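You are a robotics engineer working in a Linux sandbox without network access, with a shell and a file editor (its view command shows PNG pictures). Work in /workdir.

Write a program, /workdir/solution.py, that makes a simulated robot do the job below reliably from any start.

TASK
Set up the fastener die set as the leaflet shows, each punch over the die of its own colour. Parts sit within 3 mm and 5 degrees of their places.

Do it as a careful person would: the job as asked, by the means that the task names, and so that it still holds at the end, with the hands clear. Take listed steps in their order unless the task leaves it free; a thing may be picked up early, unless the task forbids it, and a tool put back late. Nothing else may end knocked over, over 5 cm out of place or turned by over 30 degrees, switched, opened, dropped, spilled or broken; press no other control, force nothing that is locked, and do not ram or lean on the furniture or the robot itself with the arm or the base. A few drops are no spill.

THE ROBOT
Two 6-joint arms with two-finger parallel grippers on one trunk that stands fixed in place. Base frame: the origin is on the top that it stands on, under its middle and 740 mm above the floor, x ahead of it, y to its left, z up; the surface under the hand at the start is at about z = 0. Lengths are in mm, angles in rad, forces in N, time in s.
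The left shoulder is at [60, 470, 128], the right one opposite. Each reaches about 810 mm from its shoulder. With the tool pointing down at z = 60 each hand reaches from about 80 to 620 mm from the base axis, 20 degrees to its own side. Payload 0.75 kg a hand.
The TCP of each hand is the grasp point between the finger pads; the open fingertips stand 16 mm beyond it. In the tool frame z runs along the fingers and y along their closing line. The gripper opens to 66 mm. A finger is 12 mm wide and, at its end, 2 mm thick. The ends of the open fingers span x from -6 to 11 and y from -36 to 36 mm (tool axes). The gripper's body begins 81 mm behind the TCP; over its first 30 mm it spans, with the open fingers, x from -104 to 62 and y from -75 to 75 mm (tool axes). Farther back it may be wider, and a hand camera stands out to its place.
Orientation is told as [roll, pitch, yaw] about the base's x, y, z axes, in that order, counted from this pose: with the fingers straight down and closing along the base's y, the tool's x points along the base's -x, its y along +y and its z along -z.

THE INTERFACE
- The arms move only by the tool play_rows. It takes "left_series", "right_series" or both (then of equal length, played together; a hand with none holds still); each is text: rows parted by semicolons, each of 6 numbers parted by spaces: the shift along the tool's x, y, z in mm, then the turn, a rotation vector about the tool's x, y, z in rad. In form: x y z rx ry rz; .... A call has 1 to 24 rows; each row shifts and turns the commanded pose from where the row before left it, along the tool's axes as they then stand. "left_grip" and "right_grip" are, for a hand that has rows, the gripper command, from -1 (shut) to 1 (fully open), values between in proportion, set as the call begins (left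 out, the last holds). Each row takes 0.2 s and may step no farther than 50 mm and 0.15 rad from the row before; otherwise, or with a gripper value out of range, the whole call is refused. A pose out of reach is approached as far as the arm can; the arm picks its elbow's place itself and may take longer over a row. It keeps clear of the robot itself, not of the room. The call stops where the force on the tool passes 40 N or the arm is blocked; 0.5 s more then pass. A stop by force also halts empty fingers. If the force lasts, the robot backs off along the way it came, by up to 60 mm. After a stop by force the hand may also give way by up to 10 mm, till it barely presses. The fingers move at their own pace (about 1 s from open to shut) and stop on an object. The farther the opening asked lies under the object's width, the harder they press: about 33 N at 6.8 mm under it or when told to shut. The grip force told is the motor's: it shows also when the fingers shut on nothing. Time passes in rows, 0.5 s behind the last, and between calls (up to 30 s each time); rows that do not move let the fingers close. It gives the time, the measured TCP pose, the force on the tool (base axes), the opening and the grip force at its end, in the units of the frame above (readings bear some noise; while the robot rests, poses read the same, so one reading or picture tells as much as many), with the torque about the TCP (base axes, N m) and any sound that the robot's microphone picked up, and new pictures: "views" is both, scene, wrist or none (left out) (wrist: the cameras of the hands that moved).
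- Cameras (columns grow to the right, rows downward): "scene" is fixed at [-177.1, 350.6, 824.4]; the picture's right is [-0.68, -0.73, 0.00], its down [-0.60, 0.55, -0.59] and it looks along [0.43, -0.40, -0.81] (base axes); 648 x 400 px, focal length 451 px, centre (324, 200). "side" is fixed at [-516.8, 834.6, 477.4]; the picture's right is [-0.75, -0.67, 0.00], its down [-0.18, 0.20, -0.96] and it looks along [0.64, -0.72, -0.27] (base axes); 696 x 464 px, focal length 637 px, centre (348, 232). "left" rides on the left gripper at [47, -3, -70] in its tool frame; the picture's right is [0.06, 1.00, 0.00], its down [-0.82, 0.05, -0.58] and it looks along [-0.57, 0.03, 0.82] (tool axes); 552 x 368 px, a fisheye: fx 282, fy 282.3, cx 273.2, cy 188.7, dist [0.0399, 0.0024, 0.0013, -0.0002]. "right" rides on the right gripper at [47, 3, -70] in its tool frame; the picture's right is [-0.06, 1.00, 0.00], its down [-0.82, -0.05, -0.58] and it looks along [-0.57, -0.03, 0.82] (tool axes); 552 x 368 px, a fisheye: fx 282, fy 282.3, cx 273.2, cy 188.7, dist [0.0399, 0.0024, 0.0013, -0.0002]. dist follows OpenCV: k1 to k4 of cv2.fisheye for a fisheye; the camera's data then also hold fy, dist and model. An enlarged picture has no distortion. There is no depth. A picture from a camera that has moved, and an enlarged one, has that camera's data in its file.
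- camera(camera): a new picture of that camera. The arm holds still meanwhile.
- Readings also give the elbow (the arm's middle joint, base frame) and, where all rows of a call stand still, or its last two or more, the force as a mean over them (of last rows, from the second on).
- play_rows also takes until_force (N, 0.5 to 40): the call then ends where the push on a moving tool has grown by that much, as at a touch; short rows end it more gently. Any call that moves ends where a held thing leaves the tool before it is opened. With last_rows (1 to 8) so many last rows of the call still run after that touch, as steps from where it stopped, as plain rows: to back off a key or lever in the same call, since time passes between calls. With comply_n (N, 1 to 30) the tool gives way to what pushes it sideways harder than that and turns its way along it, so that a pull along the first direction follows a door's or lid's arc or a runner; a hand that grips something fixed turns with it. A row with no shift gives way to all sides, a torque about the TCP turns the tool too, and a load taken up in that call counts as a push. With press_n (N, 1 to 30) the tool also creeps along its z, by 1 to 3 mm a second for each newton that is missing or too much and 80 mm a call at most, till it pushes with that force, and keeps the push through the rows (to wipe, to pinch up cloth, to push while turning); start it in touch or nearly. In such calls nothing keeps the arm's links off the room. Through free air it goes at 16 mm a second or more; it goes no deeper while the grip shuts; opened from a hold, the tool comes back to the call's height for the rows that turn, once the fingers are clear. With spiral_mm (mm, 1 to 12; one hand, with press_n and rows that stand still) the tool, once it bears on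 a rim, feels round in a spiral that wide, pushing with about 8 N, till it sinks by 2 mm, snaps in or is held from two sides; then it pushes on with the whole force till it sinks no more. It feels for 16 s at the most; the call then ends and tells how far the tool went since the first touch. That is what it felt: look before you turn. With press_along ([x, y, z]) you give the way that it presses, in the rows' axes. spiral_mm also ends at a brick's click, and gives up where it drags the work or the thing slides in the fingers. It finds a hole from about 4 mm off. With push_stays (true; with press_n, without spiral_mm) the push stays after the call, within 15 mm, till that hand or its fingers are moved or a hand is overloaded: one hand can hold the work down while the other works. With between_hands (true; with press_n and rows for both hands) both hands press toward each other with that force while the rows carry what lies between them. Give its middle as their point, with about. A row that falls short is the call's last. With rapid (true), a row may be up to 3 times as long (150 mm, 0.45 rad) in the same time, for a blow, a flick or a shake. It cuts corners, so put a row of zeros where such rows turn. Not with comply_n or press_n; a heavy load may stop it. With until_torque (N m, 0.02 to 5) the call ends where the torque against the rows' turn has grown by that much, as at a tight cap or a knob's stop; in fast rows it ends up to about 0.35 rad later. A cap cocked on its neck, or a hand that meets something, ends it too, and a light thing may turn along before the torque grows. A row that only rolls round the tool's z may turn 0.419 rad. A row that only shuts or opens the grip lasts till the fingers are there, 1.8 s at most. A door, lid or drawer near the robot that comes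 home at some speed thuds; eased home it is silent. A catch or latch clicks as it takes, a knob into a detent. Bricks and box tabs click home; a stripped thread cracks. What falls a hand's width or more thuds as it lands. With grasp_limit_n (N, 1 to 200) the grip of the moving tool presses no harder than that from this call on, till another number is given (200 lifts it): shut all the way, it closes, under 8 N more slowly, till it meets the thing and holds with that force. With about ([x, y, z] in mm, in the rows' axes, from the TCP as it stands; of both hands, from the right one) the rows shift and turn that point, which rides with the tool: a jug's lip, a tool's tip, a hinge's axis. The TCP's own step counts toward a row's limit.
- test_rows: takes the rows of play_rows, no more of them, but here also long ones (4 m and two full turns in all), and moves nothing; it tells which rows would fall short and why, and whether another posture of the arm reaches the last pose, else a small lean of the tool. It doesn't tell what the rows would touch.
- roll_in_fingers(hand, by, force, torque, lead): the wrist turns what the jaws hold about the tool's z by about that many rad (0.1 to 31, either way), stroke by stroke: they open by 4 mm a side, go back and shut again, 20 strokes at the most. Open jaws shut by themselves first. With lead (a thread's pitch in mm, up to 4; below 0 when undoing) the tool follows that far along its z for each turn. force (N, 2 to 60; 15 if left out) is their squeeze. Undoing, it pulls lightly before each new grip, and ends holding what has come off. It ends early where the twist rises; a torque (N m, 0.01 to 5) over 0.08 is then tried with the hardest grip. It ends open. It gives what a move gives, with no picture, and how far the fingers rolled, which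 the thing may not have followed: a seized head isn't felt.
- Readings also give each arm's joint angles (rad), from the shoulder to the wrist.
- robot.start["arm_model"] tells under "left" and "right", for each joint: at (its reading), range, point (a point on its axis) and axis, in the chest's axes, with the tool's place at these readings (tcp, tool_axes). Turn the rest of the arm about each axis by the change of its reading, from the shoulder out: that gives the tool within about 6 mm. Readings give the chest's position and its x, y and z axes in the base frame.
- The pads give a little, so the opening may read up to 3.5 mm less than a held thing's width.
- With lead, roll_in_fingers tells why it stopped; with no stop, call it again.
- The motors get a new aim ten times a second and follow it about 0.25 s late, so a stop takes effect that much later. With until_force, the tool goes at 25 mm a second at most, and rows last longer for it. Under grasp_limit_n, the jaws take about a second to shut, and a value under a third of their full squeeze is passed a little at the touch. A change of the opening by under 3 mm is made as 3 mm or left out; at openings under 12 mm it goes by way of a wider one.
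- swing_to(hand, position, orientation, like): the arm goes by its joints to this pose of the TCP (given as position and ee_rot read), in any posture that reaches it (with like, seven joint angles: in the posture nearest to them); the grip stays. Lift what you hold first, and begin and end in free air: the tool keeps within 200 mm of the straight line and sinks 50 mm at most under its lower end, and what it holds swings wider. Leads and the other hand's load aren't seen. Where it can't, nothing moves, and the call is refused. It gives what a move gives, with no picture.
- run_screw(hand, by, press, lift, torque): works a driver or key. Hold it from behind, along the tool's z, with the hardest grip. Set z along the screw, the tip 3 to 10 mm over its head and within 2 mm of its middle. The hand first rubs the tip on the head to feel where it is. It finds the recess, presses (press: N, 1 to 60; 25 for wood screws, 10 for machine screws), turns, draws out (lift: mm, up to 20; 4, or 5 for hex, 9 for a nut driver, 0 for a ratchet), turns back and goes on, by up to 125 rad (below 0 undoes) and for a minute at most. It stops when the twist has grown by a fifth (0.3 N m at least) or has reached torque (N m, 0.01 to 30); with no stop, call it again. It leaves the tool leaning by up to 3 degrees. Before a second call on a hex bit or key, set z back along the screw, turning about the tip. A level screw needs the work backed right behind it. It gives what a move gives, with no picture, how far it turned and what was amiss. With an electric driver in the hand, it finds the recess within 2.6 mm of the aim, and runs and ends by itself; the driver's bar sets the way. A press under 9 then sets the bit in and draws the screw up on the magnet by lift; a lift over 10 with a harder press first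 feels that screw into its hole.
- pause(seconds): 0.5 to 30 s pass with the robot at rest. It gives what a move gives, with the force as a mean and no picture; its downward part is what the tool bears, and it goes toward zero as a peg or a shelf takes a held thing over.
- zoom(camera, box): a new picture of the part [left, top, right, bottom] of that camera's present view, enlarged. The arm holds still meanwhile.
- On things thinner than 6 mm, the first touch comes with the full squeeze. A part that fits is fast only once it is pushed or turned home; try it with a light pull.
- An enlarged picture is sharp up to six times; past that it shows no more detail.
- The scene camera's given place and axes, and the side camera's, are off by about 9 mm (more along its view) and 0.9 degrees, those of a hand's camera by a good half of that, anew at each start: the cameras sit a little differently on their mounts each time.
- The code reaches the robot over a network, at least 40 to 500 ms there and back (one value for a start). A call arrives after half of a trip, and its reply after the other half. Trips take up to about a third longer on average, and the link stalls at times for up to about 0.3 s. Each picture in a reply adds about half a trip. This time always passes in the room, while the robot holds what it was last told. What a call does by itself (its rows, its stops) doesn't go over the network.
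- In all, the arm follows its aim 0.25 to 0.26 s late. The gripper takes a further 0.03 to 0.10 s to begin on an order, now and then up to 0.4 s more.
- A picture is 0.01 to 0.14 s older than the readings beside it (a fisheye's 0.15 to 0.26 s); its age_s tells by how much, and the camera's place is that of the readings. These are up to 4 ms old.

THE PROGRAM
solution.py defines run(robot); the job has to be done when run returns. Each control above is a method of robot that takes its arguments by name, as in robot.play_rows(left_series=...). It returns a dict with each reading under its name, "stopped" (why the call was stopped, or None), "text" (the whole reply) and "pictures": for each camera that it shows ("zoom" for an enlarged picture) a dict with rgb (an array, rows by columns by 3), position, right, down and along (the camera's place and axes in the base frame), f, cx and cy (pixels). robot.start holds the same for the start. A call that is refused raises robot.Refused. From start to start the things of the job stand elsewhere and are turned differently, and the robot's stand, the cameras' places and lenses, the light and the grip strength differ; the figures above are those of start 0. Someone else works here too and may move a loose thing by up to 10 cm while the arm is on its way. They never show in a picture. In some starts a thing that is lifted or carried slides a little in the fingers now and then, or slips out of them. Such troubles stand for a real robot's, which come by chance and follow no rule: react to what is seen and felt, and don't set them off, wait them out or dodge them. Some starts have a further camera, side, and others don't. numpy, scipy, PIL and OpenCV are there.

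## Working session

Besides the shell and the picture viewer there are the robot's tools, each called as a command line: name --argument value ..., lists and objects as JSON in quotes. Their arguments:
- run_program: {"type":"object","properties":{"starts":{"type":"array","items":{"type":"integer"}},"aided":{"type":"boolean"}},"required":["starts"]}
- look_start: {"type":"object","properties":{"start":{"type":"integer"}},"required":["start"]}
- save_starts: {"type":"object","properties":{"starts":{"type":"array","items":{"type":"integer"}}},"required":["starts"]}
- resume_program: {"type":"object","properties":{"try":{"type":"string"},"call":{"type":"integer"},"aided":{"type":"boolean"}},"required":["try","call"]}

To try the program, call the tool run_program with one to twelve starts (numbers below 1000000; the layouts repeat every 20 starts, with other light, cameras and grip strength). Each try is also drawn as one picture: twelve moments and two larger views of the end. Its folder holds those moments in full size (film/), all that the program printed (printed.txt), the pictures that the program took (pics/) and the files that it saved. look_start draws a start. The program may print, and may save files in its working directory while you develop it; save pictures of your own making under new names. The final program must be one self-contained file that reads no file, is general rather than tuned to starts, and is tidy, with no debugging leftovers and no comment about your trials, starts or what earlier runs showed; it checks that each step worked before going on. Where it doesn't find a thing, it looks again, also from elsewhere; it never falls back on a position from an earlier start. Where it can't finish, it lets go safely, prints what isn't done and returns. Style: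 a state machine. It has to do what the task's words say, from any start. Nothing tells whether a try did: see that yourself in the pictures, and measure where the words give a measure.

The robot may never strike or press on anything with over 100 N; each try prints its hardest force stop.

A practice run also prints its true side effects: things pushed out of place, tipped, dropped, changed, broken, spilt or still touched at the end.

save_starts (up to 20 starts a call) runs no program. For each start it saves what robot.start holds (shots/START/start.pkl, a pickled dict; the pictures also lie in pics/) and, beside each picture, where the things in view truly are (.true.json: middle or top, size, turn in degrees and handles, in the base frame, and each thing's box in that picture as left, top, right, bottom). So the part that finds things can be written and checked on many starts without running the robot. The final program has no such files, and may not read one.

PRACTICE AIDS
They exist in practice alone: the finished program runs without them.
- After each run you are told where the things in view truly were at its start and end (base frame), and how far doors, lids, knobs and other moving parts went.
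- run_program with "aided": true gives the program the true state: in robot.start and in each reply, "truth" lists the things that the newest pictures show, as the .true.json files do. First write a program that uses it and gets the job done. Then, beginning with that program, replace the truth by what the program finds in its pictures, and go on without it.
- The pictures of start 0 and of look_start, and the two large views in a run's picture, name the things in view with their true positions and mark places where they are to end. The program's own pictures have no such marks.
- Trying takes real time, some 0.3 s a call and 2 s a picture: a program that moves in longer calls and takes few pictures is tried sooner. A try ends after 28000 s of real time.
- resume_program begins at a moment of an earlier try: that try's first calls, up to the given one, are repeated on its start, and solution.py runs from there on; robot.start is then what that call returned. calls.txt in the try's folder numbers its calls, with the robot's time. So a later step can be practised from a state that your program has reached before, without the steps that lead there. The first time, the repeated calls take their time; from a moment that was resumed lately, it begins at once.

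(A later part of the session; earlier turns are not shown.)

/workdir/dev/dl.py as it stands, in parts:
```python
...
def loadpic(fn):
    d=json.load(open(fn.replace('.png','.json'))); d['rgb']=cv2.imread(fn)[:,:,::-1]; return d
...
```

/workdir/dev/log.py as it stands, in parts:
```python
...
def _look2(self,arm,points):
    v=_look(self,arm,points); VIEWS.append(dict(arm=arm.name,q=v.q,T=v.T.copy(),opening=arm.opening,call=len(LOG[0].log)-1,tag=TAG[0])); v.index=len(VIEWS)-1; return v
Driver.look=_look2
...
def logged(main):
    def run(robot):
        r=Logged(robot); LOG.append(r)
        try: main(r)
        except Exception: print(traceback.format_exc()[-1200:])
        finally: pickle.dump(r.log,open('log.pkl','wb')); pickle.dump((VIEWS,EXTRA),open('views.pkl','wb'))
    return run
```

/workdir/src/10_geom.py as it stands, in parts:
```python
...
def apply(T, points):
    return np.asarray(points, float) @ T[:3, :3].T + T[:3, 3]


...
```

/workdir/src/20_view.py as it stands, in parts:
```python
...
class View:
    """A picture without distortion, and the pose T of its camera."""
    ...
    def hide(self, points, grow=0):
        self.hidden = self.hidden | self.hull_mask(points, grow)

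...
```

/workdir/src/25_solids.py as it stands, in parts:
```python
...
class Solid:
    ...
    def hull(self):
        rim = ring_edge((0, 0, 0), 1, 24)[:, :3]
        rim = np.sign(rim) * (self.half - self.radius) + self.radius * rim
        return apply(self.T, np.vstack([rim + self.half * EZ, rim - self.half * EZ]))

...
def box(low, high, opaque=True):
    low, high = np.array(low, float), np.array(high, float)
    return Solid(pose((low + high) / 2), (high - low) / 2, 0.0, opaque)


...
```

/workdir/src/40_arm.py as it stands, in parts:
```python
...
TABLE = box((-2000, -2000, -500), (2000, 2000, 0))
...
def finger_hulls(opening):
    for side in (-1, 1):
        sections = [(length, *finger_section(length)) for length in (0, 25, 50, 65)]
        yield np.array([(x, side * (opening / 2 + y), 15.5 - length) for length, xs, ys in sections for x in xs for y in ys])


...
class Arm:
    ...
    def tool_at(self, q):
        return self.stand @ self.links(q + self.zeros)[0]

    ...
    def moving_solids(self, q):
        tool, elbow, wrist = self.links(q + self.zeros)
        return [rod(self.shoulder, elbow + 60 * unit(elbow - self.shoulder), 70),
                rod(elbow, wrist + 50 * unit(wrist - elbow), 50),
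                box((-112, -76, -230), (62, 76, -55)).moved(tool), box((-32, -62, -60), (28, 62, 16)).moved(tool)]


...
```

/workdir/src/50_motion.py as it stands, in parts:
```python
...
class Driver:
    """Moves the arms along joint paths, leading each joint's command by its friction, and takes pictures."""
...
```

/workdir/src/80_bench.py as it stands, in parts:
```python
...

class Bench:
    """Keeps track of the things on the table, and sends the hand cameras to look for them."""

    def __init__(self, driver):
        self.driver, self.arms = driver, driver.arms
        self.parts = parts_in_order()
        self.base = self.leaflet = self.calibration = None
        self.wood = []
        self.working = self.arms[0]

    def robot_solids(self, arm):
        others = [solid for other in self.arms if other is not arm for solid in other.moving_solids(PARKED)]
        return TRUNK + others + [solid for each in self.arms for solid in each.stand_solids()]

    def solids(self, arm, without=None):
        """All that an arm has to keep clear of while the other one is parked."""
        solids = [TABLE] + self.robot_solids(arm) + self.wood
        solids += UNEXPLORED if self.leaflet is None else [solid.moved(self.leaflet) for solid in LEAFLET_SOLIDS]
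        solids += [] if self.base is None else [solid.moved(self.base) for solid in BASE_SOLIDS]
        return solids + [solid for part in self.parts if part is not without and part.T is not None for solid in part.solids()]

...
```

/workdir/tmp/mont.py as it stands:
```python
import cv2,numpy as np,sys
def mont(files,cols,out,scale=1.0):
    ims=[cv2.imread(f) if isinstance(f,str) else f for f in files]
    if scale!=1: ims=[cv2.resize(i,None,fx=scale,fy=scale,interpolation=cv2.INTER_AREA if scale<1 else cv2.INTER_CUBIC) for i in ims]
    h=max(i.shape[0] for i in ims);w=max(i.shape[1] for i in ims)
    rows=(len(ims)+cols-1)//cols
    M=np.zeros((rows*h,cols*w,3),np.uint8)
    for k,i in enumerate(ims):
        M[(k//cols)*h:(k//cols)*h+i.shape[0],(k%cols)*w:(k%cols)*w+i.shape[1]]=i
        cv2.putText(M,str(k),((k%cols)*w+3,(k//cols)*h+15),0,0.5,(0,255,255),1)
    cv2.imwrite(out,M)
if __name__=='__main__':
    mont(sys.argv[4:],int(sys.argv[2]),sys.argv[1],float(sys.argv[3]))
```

View /workdir/tmp/m0.png

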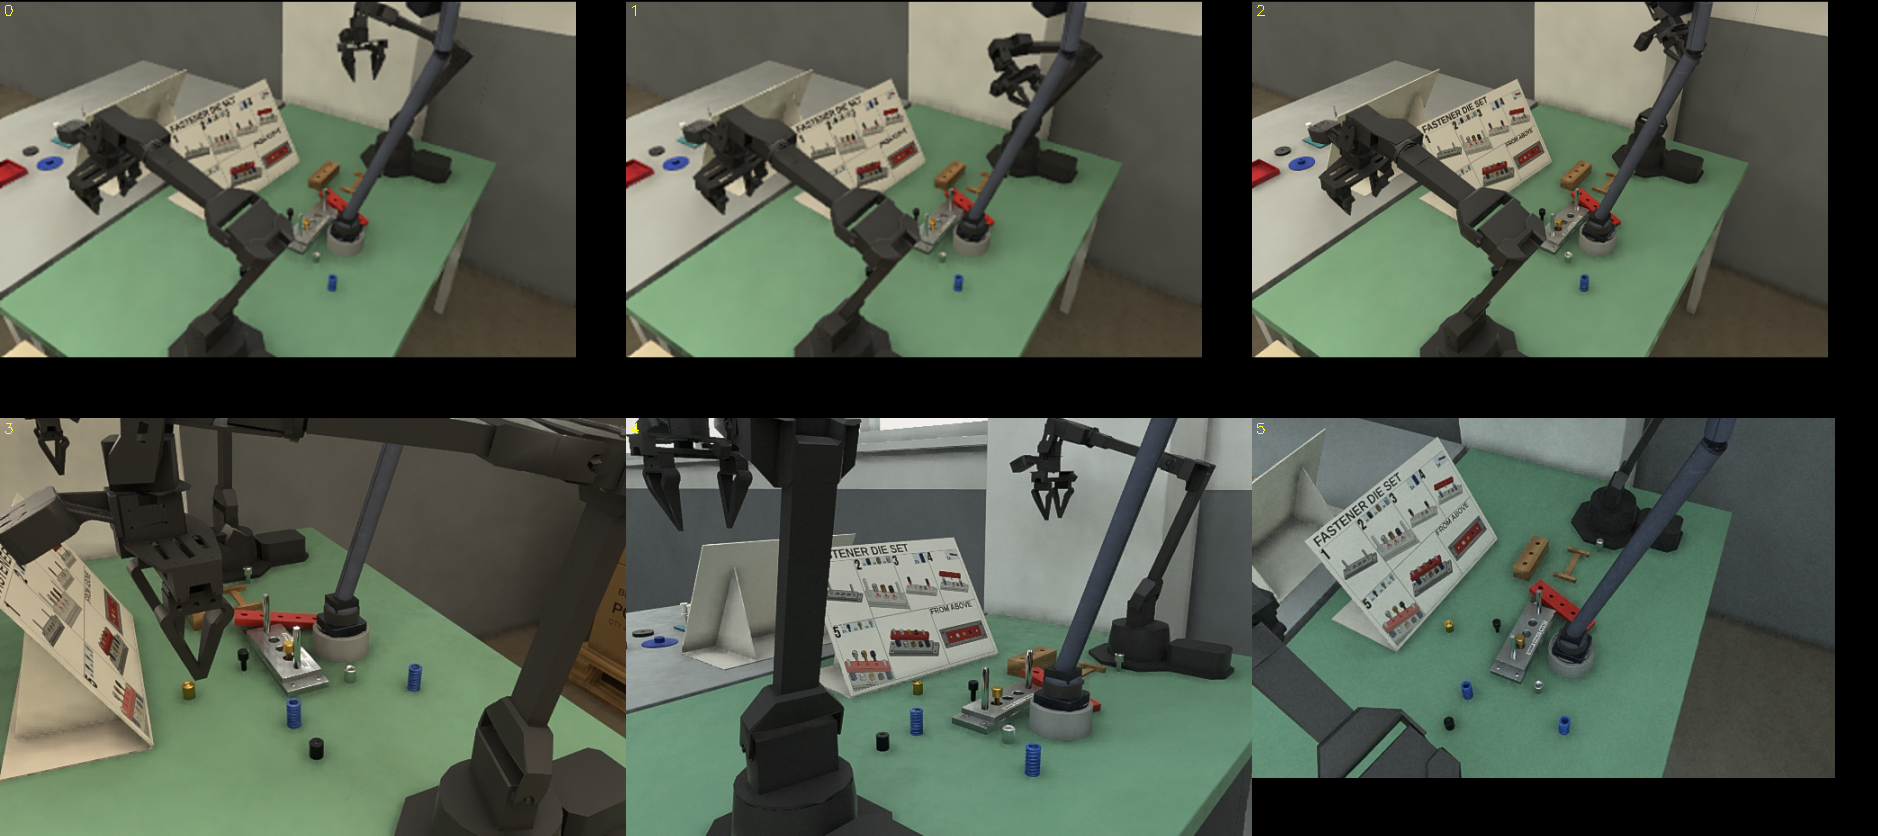

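```bash
cd /workdir
python - <<'E'
s=open('/workdir/src/80_bench.py').read()
s=s.replace("\n\nclass Bench","WALLS = [box((-900, y, 0), (900, y + 300, 900), False) for y in (-905, 605)]    # may begin beside the arms' feet\n\n\nclass Bench").replace("[TABLE] + self.robot","[TABLE] + WALLS + self.robot")
open('/workdir/src/80_bench.py','w').write(s)
E
cat >> dev/dl.py <<'E'
def load(run,tag=None):
    """bench with a dummy driver + its views (as recorded)"""
    L=pickle.load(open(run+'/log.pkl','rb')); V,E=pickle.load(open(run+'/views.pkl','rb'))
    class R: start=L[0][2]
    d=Driver(R); b=Bench(d); fs=sorted(glob.glob(run+'/pics/*_zoom.png'),key=lambda f:int(os.path.basename(f).split('_')[0])); out=[]
    for i,(f,m) in enumerate(zip(fs,V)):
        if tag is not None and not (i in tag if not isinstance(tag,str) else m['tag'].startswith(tag)): continue
        a=d.arms[m['arm']=='right']; v=View(loadpic(f),m['T']); v.arm=a; v.q=m['q']; v.index=i; v.tag=m['tag']; v.meta=m
        if 'hidden' in m: v.hidden=cv2.imdecode(m['hidden'],0)
        else:
            for h in finger_hulls(m['opening']): v.hide(apply(a.tool_at(v.q),h),.05*v.f)
            for s in b.robot_solids(a)+a.moving_solids(v.q)[:1]: v.hide(s.hull())
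        out.append(v)
    return b,out,E
def bgr(v):
    im=v.rgb[:,:,::-1].copy(); im[cv2.morphologyEx(v.hidden,cv2.MORPH_GRADIENT,np.ones((2,2),np.uint8))>0]=(255,0,255); return im
E
sed -i "s/opening=arm.opening,call/opening=arm.opening,view=v,call/; s/finally: pickle.dump(r.log/finally:\n            for m in VIEWS: m['hidden']=cv2.imencode('.png',m.pop('view').hidden)[1]\n            pickle.dump(r.log/" dev/log.py
cat > tmp/a.py <<'E'
exec(open('/workdir/dev/dl.py').read())
ims=[]
for s,ix in((102,(2,4,8,13)),(113,(2,4,6,9)),(115,(2,8,13,14))):
    b,V,E=load(f'runs/009_start{s}'); print([round(v.f) for v in V]); ims+=[bgr(V[i]) for i in ix]
mont(ims,4,'tmp/m0.png',0.85)
E
python tmp/a.py
```

```text
[357, 352, 462, 601, 551, 399, 360, 478, 214, 377, 349, 599, 377, 405, 342, 405, 394, 665]
[375, 457, 386, 424, 458, 356, 404, 501, 378, 476, 476, 431, 376, 404, 342, 408, 394, 664]
[357, 413, 342, 406, 398, 665, 362, 480, 214, 378, 350, 596, 377, 407, 342, 404, 398, 666]
```

View /workdir/tmp/m0.png

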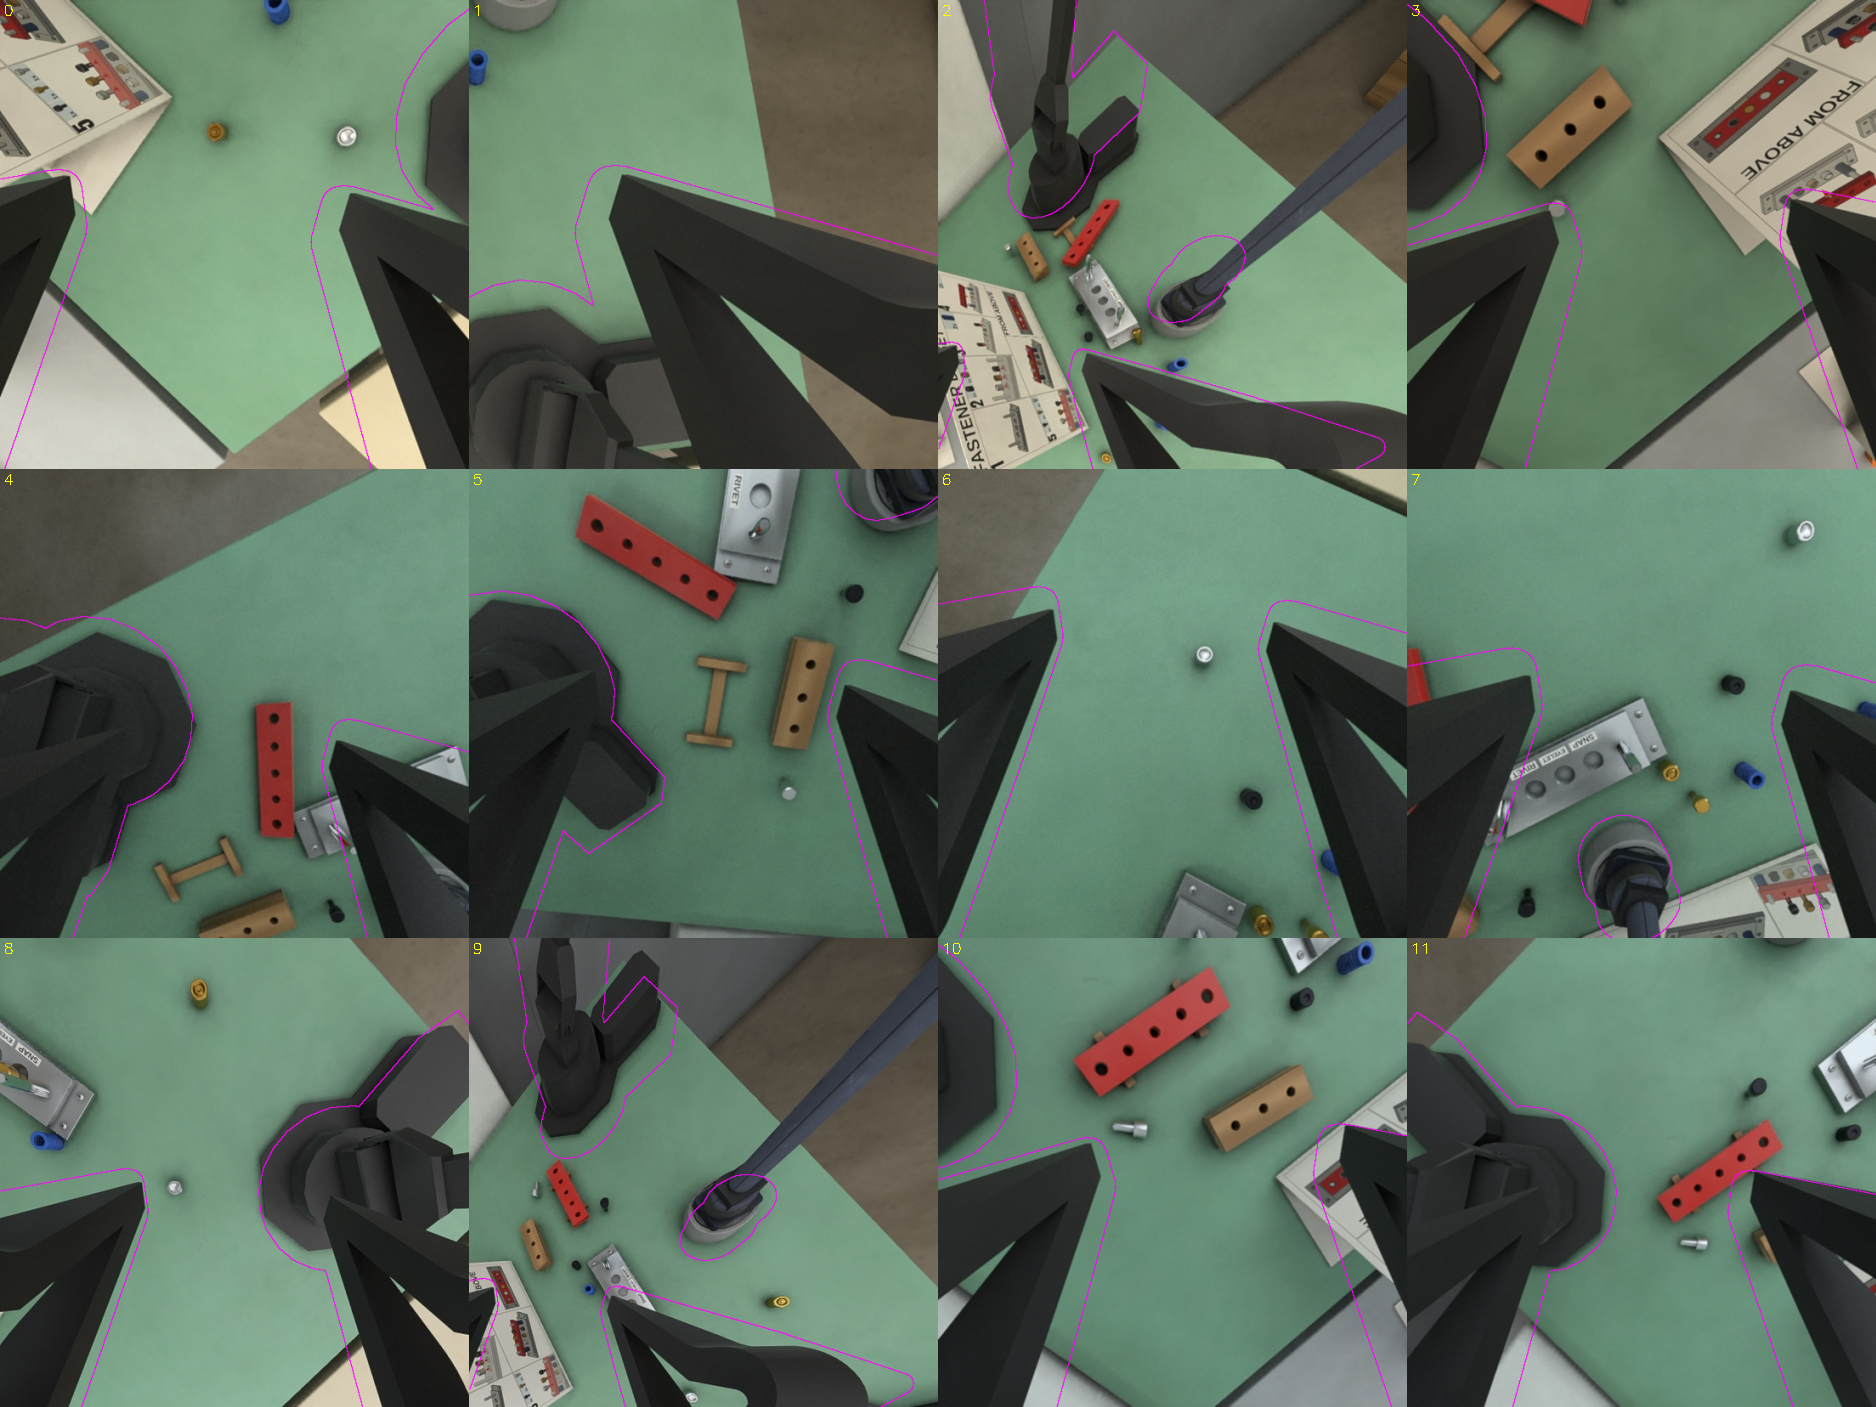

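```bash
cd /workdir && wc -l src/* dev/* && cat src/00* src/10_geom.py src/20_view.py
```

```text
   77 src/10_geom.py
  217 src/20_view.py
   65 src/25_solids.py
  100 src/30_models.py
  227 src/40_arm.py
  200 src/50_motion.py
   84 src/80_bench.py
    5 dev/build.py
   28 dev/cam.py
   75 dev/dl.py
   28 dev/e1.py
   30 dev/e2.py
   32 dev/e3.py
   57 dev/e4.py
   21 dev/e5.py
    6 dev/e6.py
   50 dev/explib.py
   24 dev/fake.py
   32 dev/log.py
 1358 total
import itertools

import cv2
import numpy as np
from scipy.spatial.transform import Rotation

# ---------------------------------------------------------------- geometry

EX, EY, EZ = np.eye(3)
DEG = np.pi / 180


def unit(v):
    v = np.asarray(v, float)
    return v / np.maximum(np.linalg.norm(v, axis=-1, keepdims=True), 1e-12)


def norm(v):
    return np.linalg.norm(v, axis=-1)


def rot(vector):
    return Rotation.from_rotvec(vector).as_matrix()


def rotvec(matrix):
    return Rotation.from_matrix(matrix).as_rotvec()


def angle(a, b):
    return float(np.arccos(np.clip(unit(a) @ unit(b), -1, 1)))


def heading(yaw):
    return np.array([np.cos(yaw), np.sin(yaw), 0.0])


def turn_onto(a, b):
    """The shortest rotation that takes direction a to direction b."""
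    axis = np.cross(a, b)
    if norm(axis) < 1e-9:
        axis = np.cross(a, EX if abs(unit(a)[0]) < 0.9 else EY)
    return rot(unit(axis) * angle(a, b))


def pose(position=(0, 0, 0), rotation=np.eye(3)):
    T = np.eye(4)
    T[:3, :3], T[:3, 3] = rotation, position
    return T


def inv(T):
    return pose(-T[:3, :3].T @ T[:3, 3], T[:3, :3].T)


def apply(T, points):
    return np.asarray(points, float) @ T[:3, :3].T + T[:3, 3]


def nudged(T, change):
    """T shifted by change[:3] and turned about its own origin by change[3:], in its parent's axes."""
    return pose(T[:3, 3] + change[:3], rot(change[3:]) @ T[:3, :3])


def shifted(T, shift):
    return pose(T[:3, 3] + shift, T[:3, :3])


def change_to(A, B):
    """The change with nudged(A, change) == B."""
    return np.r_[B[:3, 3] - A[:3, 3], rotvec(B[:3, :3] @ A[:3, :3].T)]


def box_corners(low, high):
    return np.array(list(itertools.product(*zip(low, high))), float)


# ---------------------------------------------------------------- pictures and edge fitting

EDGE_HALF = 0.015      # contrast per pixel at which an edge counts half
EDGE_BINS = 8
SHAPE_TOLERANCE = 0.12


def camera_pose(picture):
    u, _, v = np.linalg.svd(np.array([picture[k] for k in ("right", "down", "along")], float).T)
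    return pose(picture["position"], u @ v)


def sample(image, uv):
    uv = np.asarray(uv, np.float32)
    flat = uv.reshape(-1, 2)
    padded = np.zeros((max(1, -(-len(flat) // 1024)) * 1024, 2), np.float32)
    padded[:len(flat)] = np.clip(flat, -1e4, 1e4)
    out = cv2.remap(image, padded.reshape(-1, 1024, 2), None, cv2.INTER_LINEAR, borderMode=cv2.BORDER_REPLICATE)
    return out.reshape((-1,) + image.shape[2:])[:len(flat)].reshape(uv.shape[:-1] + image.shape[2:])


class View:
    """A picture without distortion, and the pose T of its camera."""

    def __init__(self, picture, T=None):
        self.rgb = np.ascontiguousarray(picture["rgb"], np.uint8)
        self.T = camera_pose(picture) if T is None else T
        self.f = float(picture["f"])
        self.centre = np.array([picture["cx"], picture["cy"]], float) - 0.5
        self.size = np.array(self.rgb.shape[1::-1])
        self.hidden = np.zeros(self.rgb.shape[:2], np.uint8)
        r, g, b = cv2.split(np.log(cv2.GaussianBlur(self.rgb.astype(np.float32), (0, 0), 0.8) + 25))
        self.tones = cv2.merge([(r + g + b) / 3, g - (r + b) / 2, (r - b) / 2])     # light, green, warm
        self._edge_maps = {}

    def project(self, points):
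        q = apply(inv(self.T), points)
        return q[..., :2] / np.maximum(q[..., 2:], 1.0) * self.f + self.centre

    def rays(self, uv):
        n = (np.asarray(uv, float) - self.centre) / self.f
        return unit(np.concatenate([n, np.ones(n.shape[:-1] + (1,))], -1)) @ self.T[:3, :3].T

    def at_height(self, uv, z):
        d = self.rays(uv)
        return self.T[:3, 3] + d * (z - self.T[2, 3]) / np.minimum(d[..., 2:], -1e-3)

    def pixels_per_mm(self, point):
        return self.f / max(apply(inv(self.T), point)[2], 1.0)

    def shows(self, uv):
        inside = np.all((uv > 2) & (uv < self.size - 3), axis=-1)
        return inside & (sample(self.hidden, uv) == 0)

    def hull_mask(self, points, grow=0):
        """The pixels covered by the convex hull of points."""
        mask = np.zeros_like(self.hidden)
        points = np.asarray(points, float)
        points = points[apply(inv(self.T), points)[:, 2] > 5]
        if len(points) >= 3:
            hull = cv2.convexHull(np.clip(self.project(points), -3e4, 3e4).round().astype(np.int32))
            cv2.fillConvexPoly(mask, hull, 255)
            if grow >= 1:
                cv2.polylines(mask, [hull], True, 255, int(2 * grow))
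        return mask

    def hide(self, points, grow=0):
        self.hidden = self.hidden | self.hull_mask(points, grow)

    def edge_maps(self, cell):
        """Coarse maps of edge strength, one for each direction of the edge's normal."""
        if cell not in self._edge_maps:
            small = cv2.GaussianBlur(self.tones, (0, 0), 0.3 * cell)
            gx, gy = (cv2.Sobel(small, cv2.CV_32F, *d) / 8 for d in ((1, 0), (0, 1)))
            xx, yy, xy = (gx * gx).sum(2), (gy * gy).sum(2), (gx * gy).sum(2)
            power = np.hypot(xx - yy, 2 * xy)
            strength, twice = power / (power + EDGE_HALF ** 2), np.arctan2(2 * xy, xx - yy)
            maps = []
            for k in range(EDGE_BINS):
                layer = strength * np.cos(twice - np.float32(2 * np.pi * k / EDGE_BINS)).clip(-0.3, 1)
                layer[self.hidden > 0] = 0.1
                maps.append(cv2.GaussianBlur(layer, (0, 0), 0.45 * cell)[::cell, ::cell])
            self._edge_maps[cell] = np.array(maps)
        return self._edge_maps[cell]

    def edges_across(self, uv, normals, reach):
        """The strongest edges on the lines through uv along normals: their offsets and strengths."""
        steps = np.arange(-reach - 2, reach + 3)
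        along = normals[:, ::-1] * [1, -1]
        lines = uv[:, None] + steps[None, :, None] * normals[:, None]
        tones = sum(sample(self.tones, lines + k * along[:, None]) for k in (-1.5, 0, 1.5)) / 3
        slope = norm(tones[:, 2:] - tones[:, :-2]) / 2
        before, here, after = slope[:, :-2], slope[:, 1:-1], slope[:, 2:]
        peak = (here > before) & (here >= after) & self.shows(lines[:, 2:-2])
        offset = steps[2:-2] + np.clip(0.5 * (after - before) / np.maximum(2 * here - before - after, 1e-9), -1, 1)
        strength = np.where(peak, here ** 2 / (here ** 2 + EDGE_HALF ** 2), 0)
        best = np.argsort(-strength, axis=1)[:, :5]
        return np.take_along_axis(offset, best, 1), np.take_along_axis(strength, best, 1)


def line_edge(a, b, spacing):
    """Samples along a straight edge: rows of point and direction."""
    a, b = np.array(a, float), np.array(b, float)
    count = max(2, int(norm(b - a) / spacing))
    t = (np.arange(count)[:, None] + 0.5) / count
    return np.hstack([a + t * (b - a), np.tile(unit(b - a), (count, 1))])


def ring_edge(centre, radius, count):
    t = (np.arange(count) + 0.5) * 2 * np.pi / count
    c, s, zero = np.cos(t), np.sin(t), np.zeros(count)
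    return np.hstack([np.array(centre) + radius * np.c_[c, s, zero], np.c_[-s, c, zero]])


def rectangle_edge(centre, half_x, half_y, spacing):
    corners = np.array(centre) + np.array([[-1, -1, 0], [1, -1, 0], [1, 1, 0], [-1, 1, 0]]) * [half_x, half_y, 0]
    return np.vstack([line_edge(corners[i - 1], corners[i], spacing) for i in range(4)])


def flank_edges(eye, x, radius, low, high, spacing):
    """The two outlines of an upright cylinder at (x, 0), seen from eye."""
    away = np.hypot(eye[0] - x, eye[1])
    if away < radius * 1.05:
        return np.zeros((0, 6))
    toward, half = np.arctan2(eye[1], eye[0] - x), np.arccos(radius / away)
    feet = [x * EX + radius * heading(toward + side * half) for side in (-1, 1)]
    return np.vstack([line_edge(foot + low * EZ, foot + high * EZ, spacing) for foot in feet])


def behind_cylinder(points, eye, x, radius, low, high):
    """Which points an upright cylinder at (x, 0) hides from eye."""
    d = eye - points
    p = points[:, :2] - [x, 0]
    rise = np.where(np.abs(d[:, 2]) < 1e-6, 1e-6, d[:, 2])
    t = np.sort([(low - points[:, 2]) / rise, (high - points[:, 2]) / rise], axis=0).clip(0, 1)
    nearest = np.clip(-(p * d[:, :2]).sum(1) / np.maximum((d[:, :2] ** 2).sum(1), 1e-9), t[0], t[1])
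    return (t[1] - t[0] > 1e-4) & (norm(p + nearest[:, None] * d[:, :2]) < radius)


class Fit:
    """A model's pose T found in a view. support is the share of its edges that the picture bears out,
    seen the share that lay in sight, and weight the inverse covariance of a change of T."""

    def __init__(self, T, support=0.0, seen=0.0, weight=np.zeros((6, 6))):
        self.T, self.support, self.seen, self.weight = T, support, seen, weight

    @property
    def score(self):
        return self.support * self.seen + 0.3 * (1 - self.seen)


def project_edges(view, model, T):
    """A model's edge samples in the picture: points, pixels and normals."""
    edges = model(apply(inv(T), view.T[:3, 3]))
    points = apply(T, edges[:, :3])
    uv = view.project(points)
    tangent = unit(view.project(apply(T, edges[:, :3] + 0.05 * edges[:, 3:])) - uv)
    return points, uv, tangent[:, ::-1] * [1, -1]


def measure_edges(view, model, T, blur):
    """For each edge sample in sight: how many pixels a change of T moves it, the offsets and strengths of the
    picture's edges near it, and the picture's scale. Last comes the number of all samples."""
    points, uv, normals = project_edges(view, model, T)
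    shown = view.shows(uv)
    points, uv, normals = points[shown], uv[shown], normals[shown]
    q = apply(inv(view.T), points)
    scale = view.f / q[:, 2]
    pull = np.c_[normals, -(normals * q[:, :2]).sum(1) / q[:, 2]] * scale[:, None] @ view.T[:3, :3].T
    reach = int(2.5 * np.clip(blur * view.pixels_per_mm(T[:3, 3]), 1, 40)) + 2
    offset, strength = view.edges_across(uv, normals, reach)
    return np.hstack([pull, np.cross(points - T[:3, 3], pull)]), offset, strength, scale, [len(shown)]


def refine(views, model, T, spread, blur, anchor=None):
    """Pull a model onto the pictures' edges. The columns of spread are the changes of the pose that are
    to be expected about anchor; blur is how many millimetres off the edges may lie at first."""
    anchor = T if anchor is None else anchor
    spread = np.diag(spread) if np.ndim(spread) == 1 else spread
    x = np.linalg.lstsq(spread, change_to(anchor, T), rcond=None)[0]
    finest = max(0.9 / max(view.pixels_per_mm(T[:3, 3]) for view in views), SHAPE_TOLERANCE)
    blur = max(blur, 1.5 * finest)
    for stage in np.geomspace(blur, 1.3 * finest, 2 + int(np.log2(blur / finest))):
        T = nudged(anchor, spread @ x)
        measured = [measure_edges(view, model, T, stage) for view in views]
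        full, offset, strength, scale, counts = map(np.concatenate, zip(*measured))
        if len(full) < 8:
            return Fit(T)
        J, step = full @ spread, np.zeros(len(x))
        for narrowing in (1, 1, 0.7, 0.55):
            width = np.maximum(max(narrowing * stage, SHAPE_TOLERANCE) * scale, 0.9)
            near = strength * np.exp(-0.5 * ((offset - (J @ step)[:, None]) / width[:, None]) ** 2)
            total = near.sum(1)
            aim = (near * offset).sum(1) / (total + 1e-9)
            w = total / (total + 0.15) / (1.5 * width) ** 2
            step = np.linalg.solve(J.T @ (J * w[:, None]) + np.eye(len(x)), J.T @ (w * aim) - x)
        x = x + step
    return Fit(nudged(anchor, spread @ x), float(near.max(1).mean()), len(full) / counts.sum(),
               full.T @ (full * w[:, None]))


def slide(view, model, T, reach, cell):
    """The best shifts, of up to reach pixels, of a model's edges over the picture: (score, shift) each."""
    _, uv, normals = project_edges(view, model, T)
    maps = view.edge_maps(cell)
    n = int(reach / cell) + 1
    padded = np.pad(maps, ((0, 0), (2 * n + 1,) * 2, (2 * n + 1,) * 2), constant_values=0.1)
    at = np.clip(np.round(uv / cell), -n - 1, np.array(maps.shape[:0:-1]) + n).astype(int) + n + 1
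    bins = np.round(np.arctan2(normals[:, 1], normals[:, 0]) * EDGE_BINS / np.pi).astype(int) % EDGE_BINS
    total = np.zeros((2 * n + 1,) * 2, np.float32)
    for k, (u, v) in zip(bins, at):
        total += padded[k, v:v + 2 * n + 1, u:u + 2 * n + 1]
    rows, columns = np.nonzero(total >= cv2.dilate(total, np.ones((5, 5), np.uint8)))
    best = np.argsort(-total[rows, columns])[:3]
    return [(total[rows[i], columns[i]] / len(uv), (np.array([columns[i], rows[i]]) - n) * cell) for i in best]

cat: 'src/00*': No such file or directory
```

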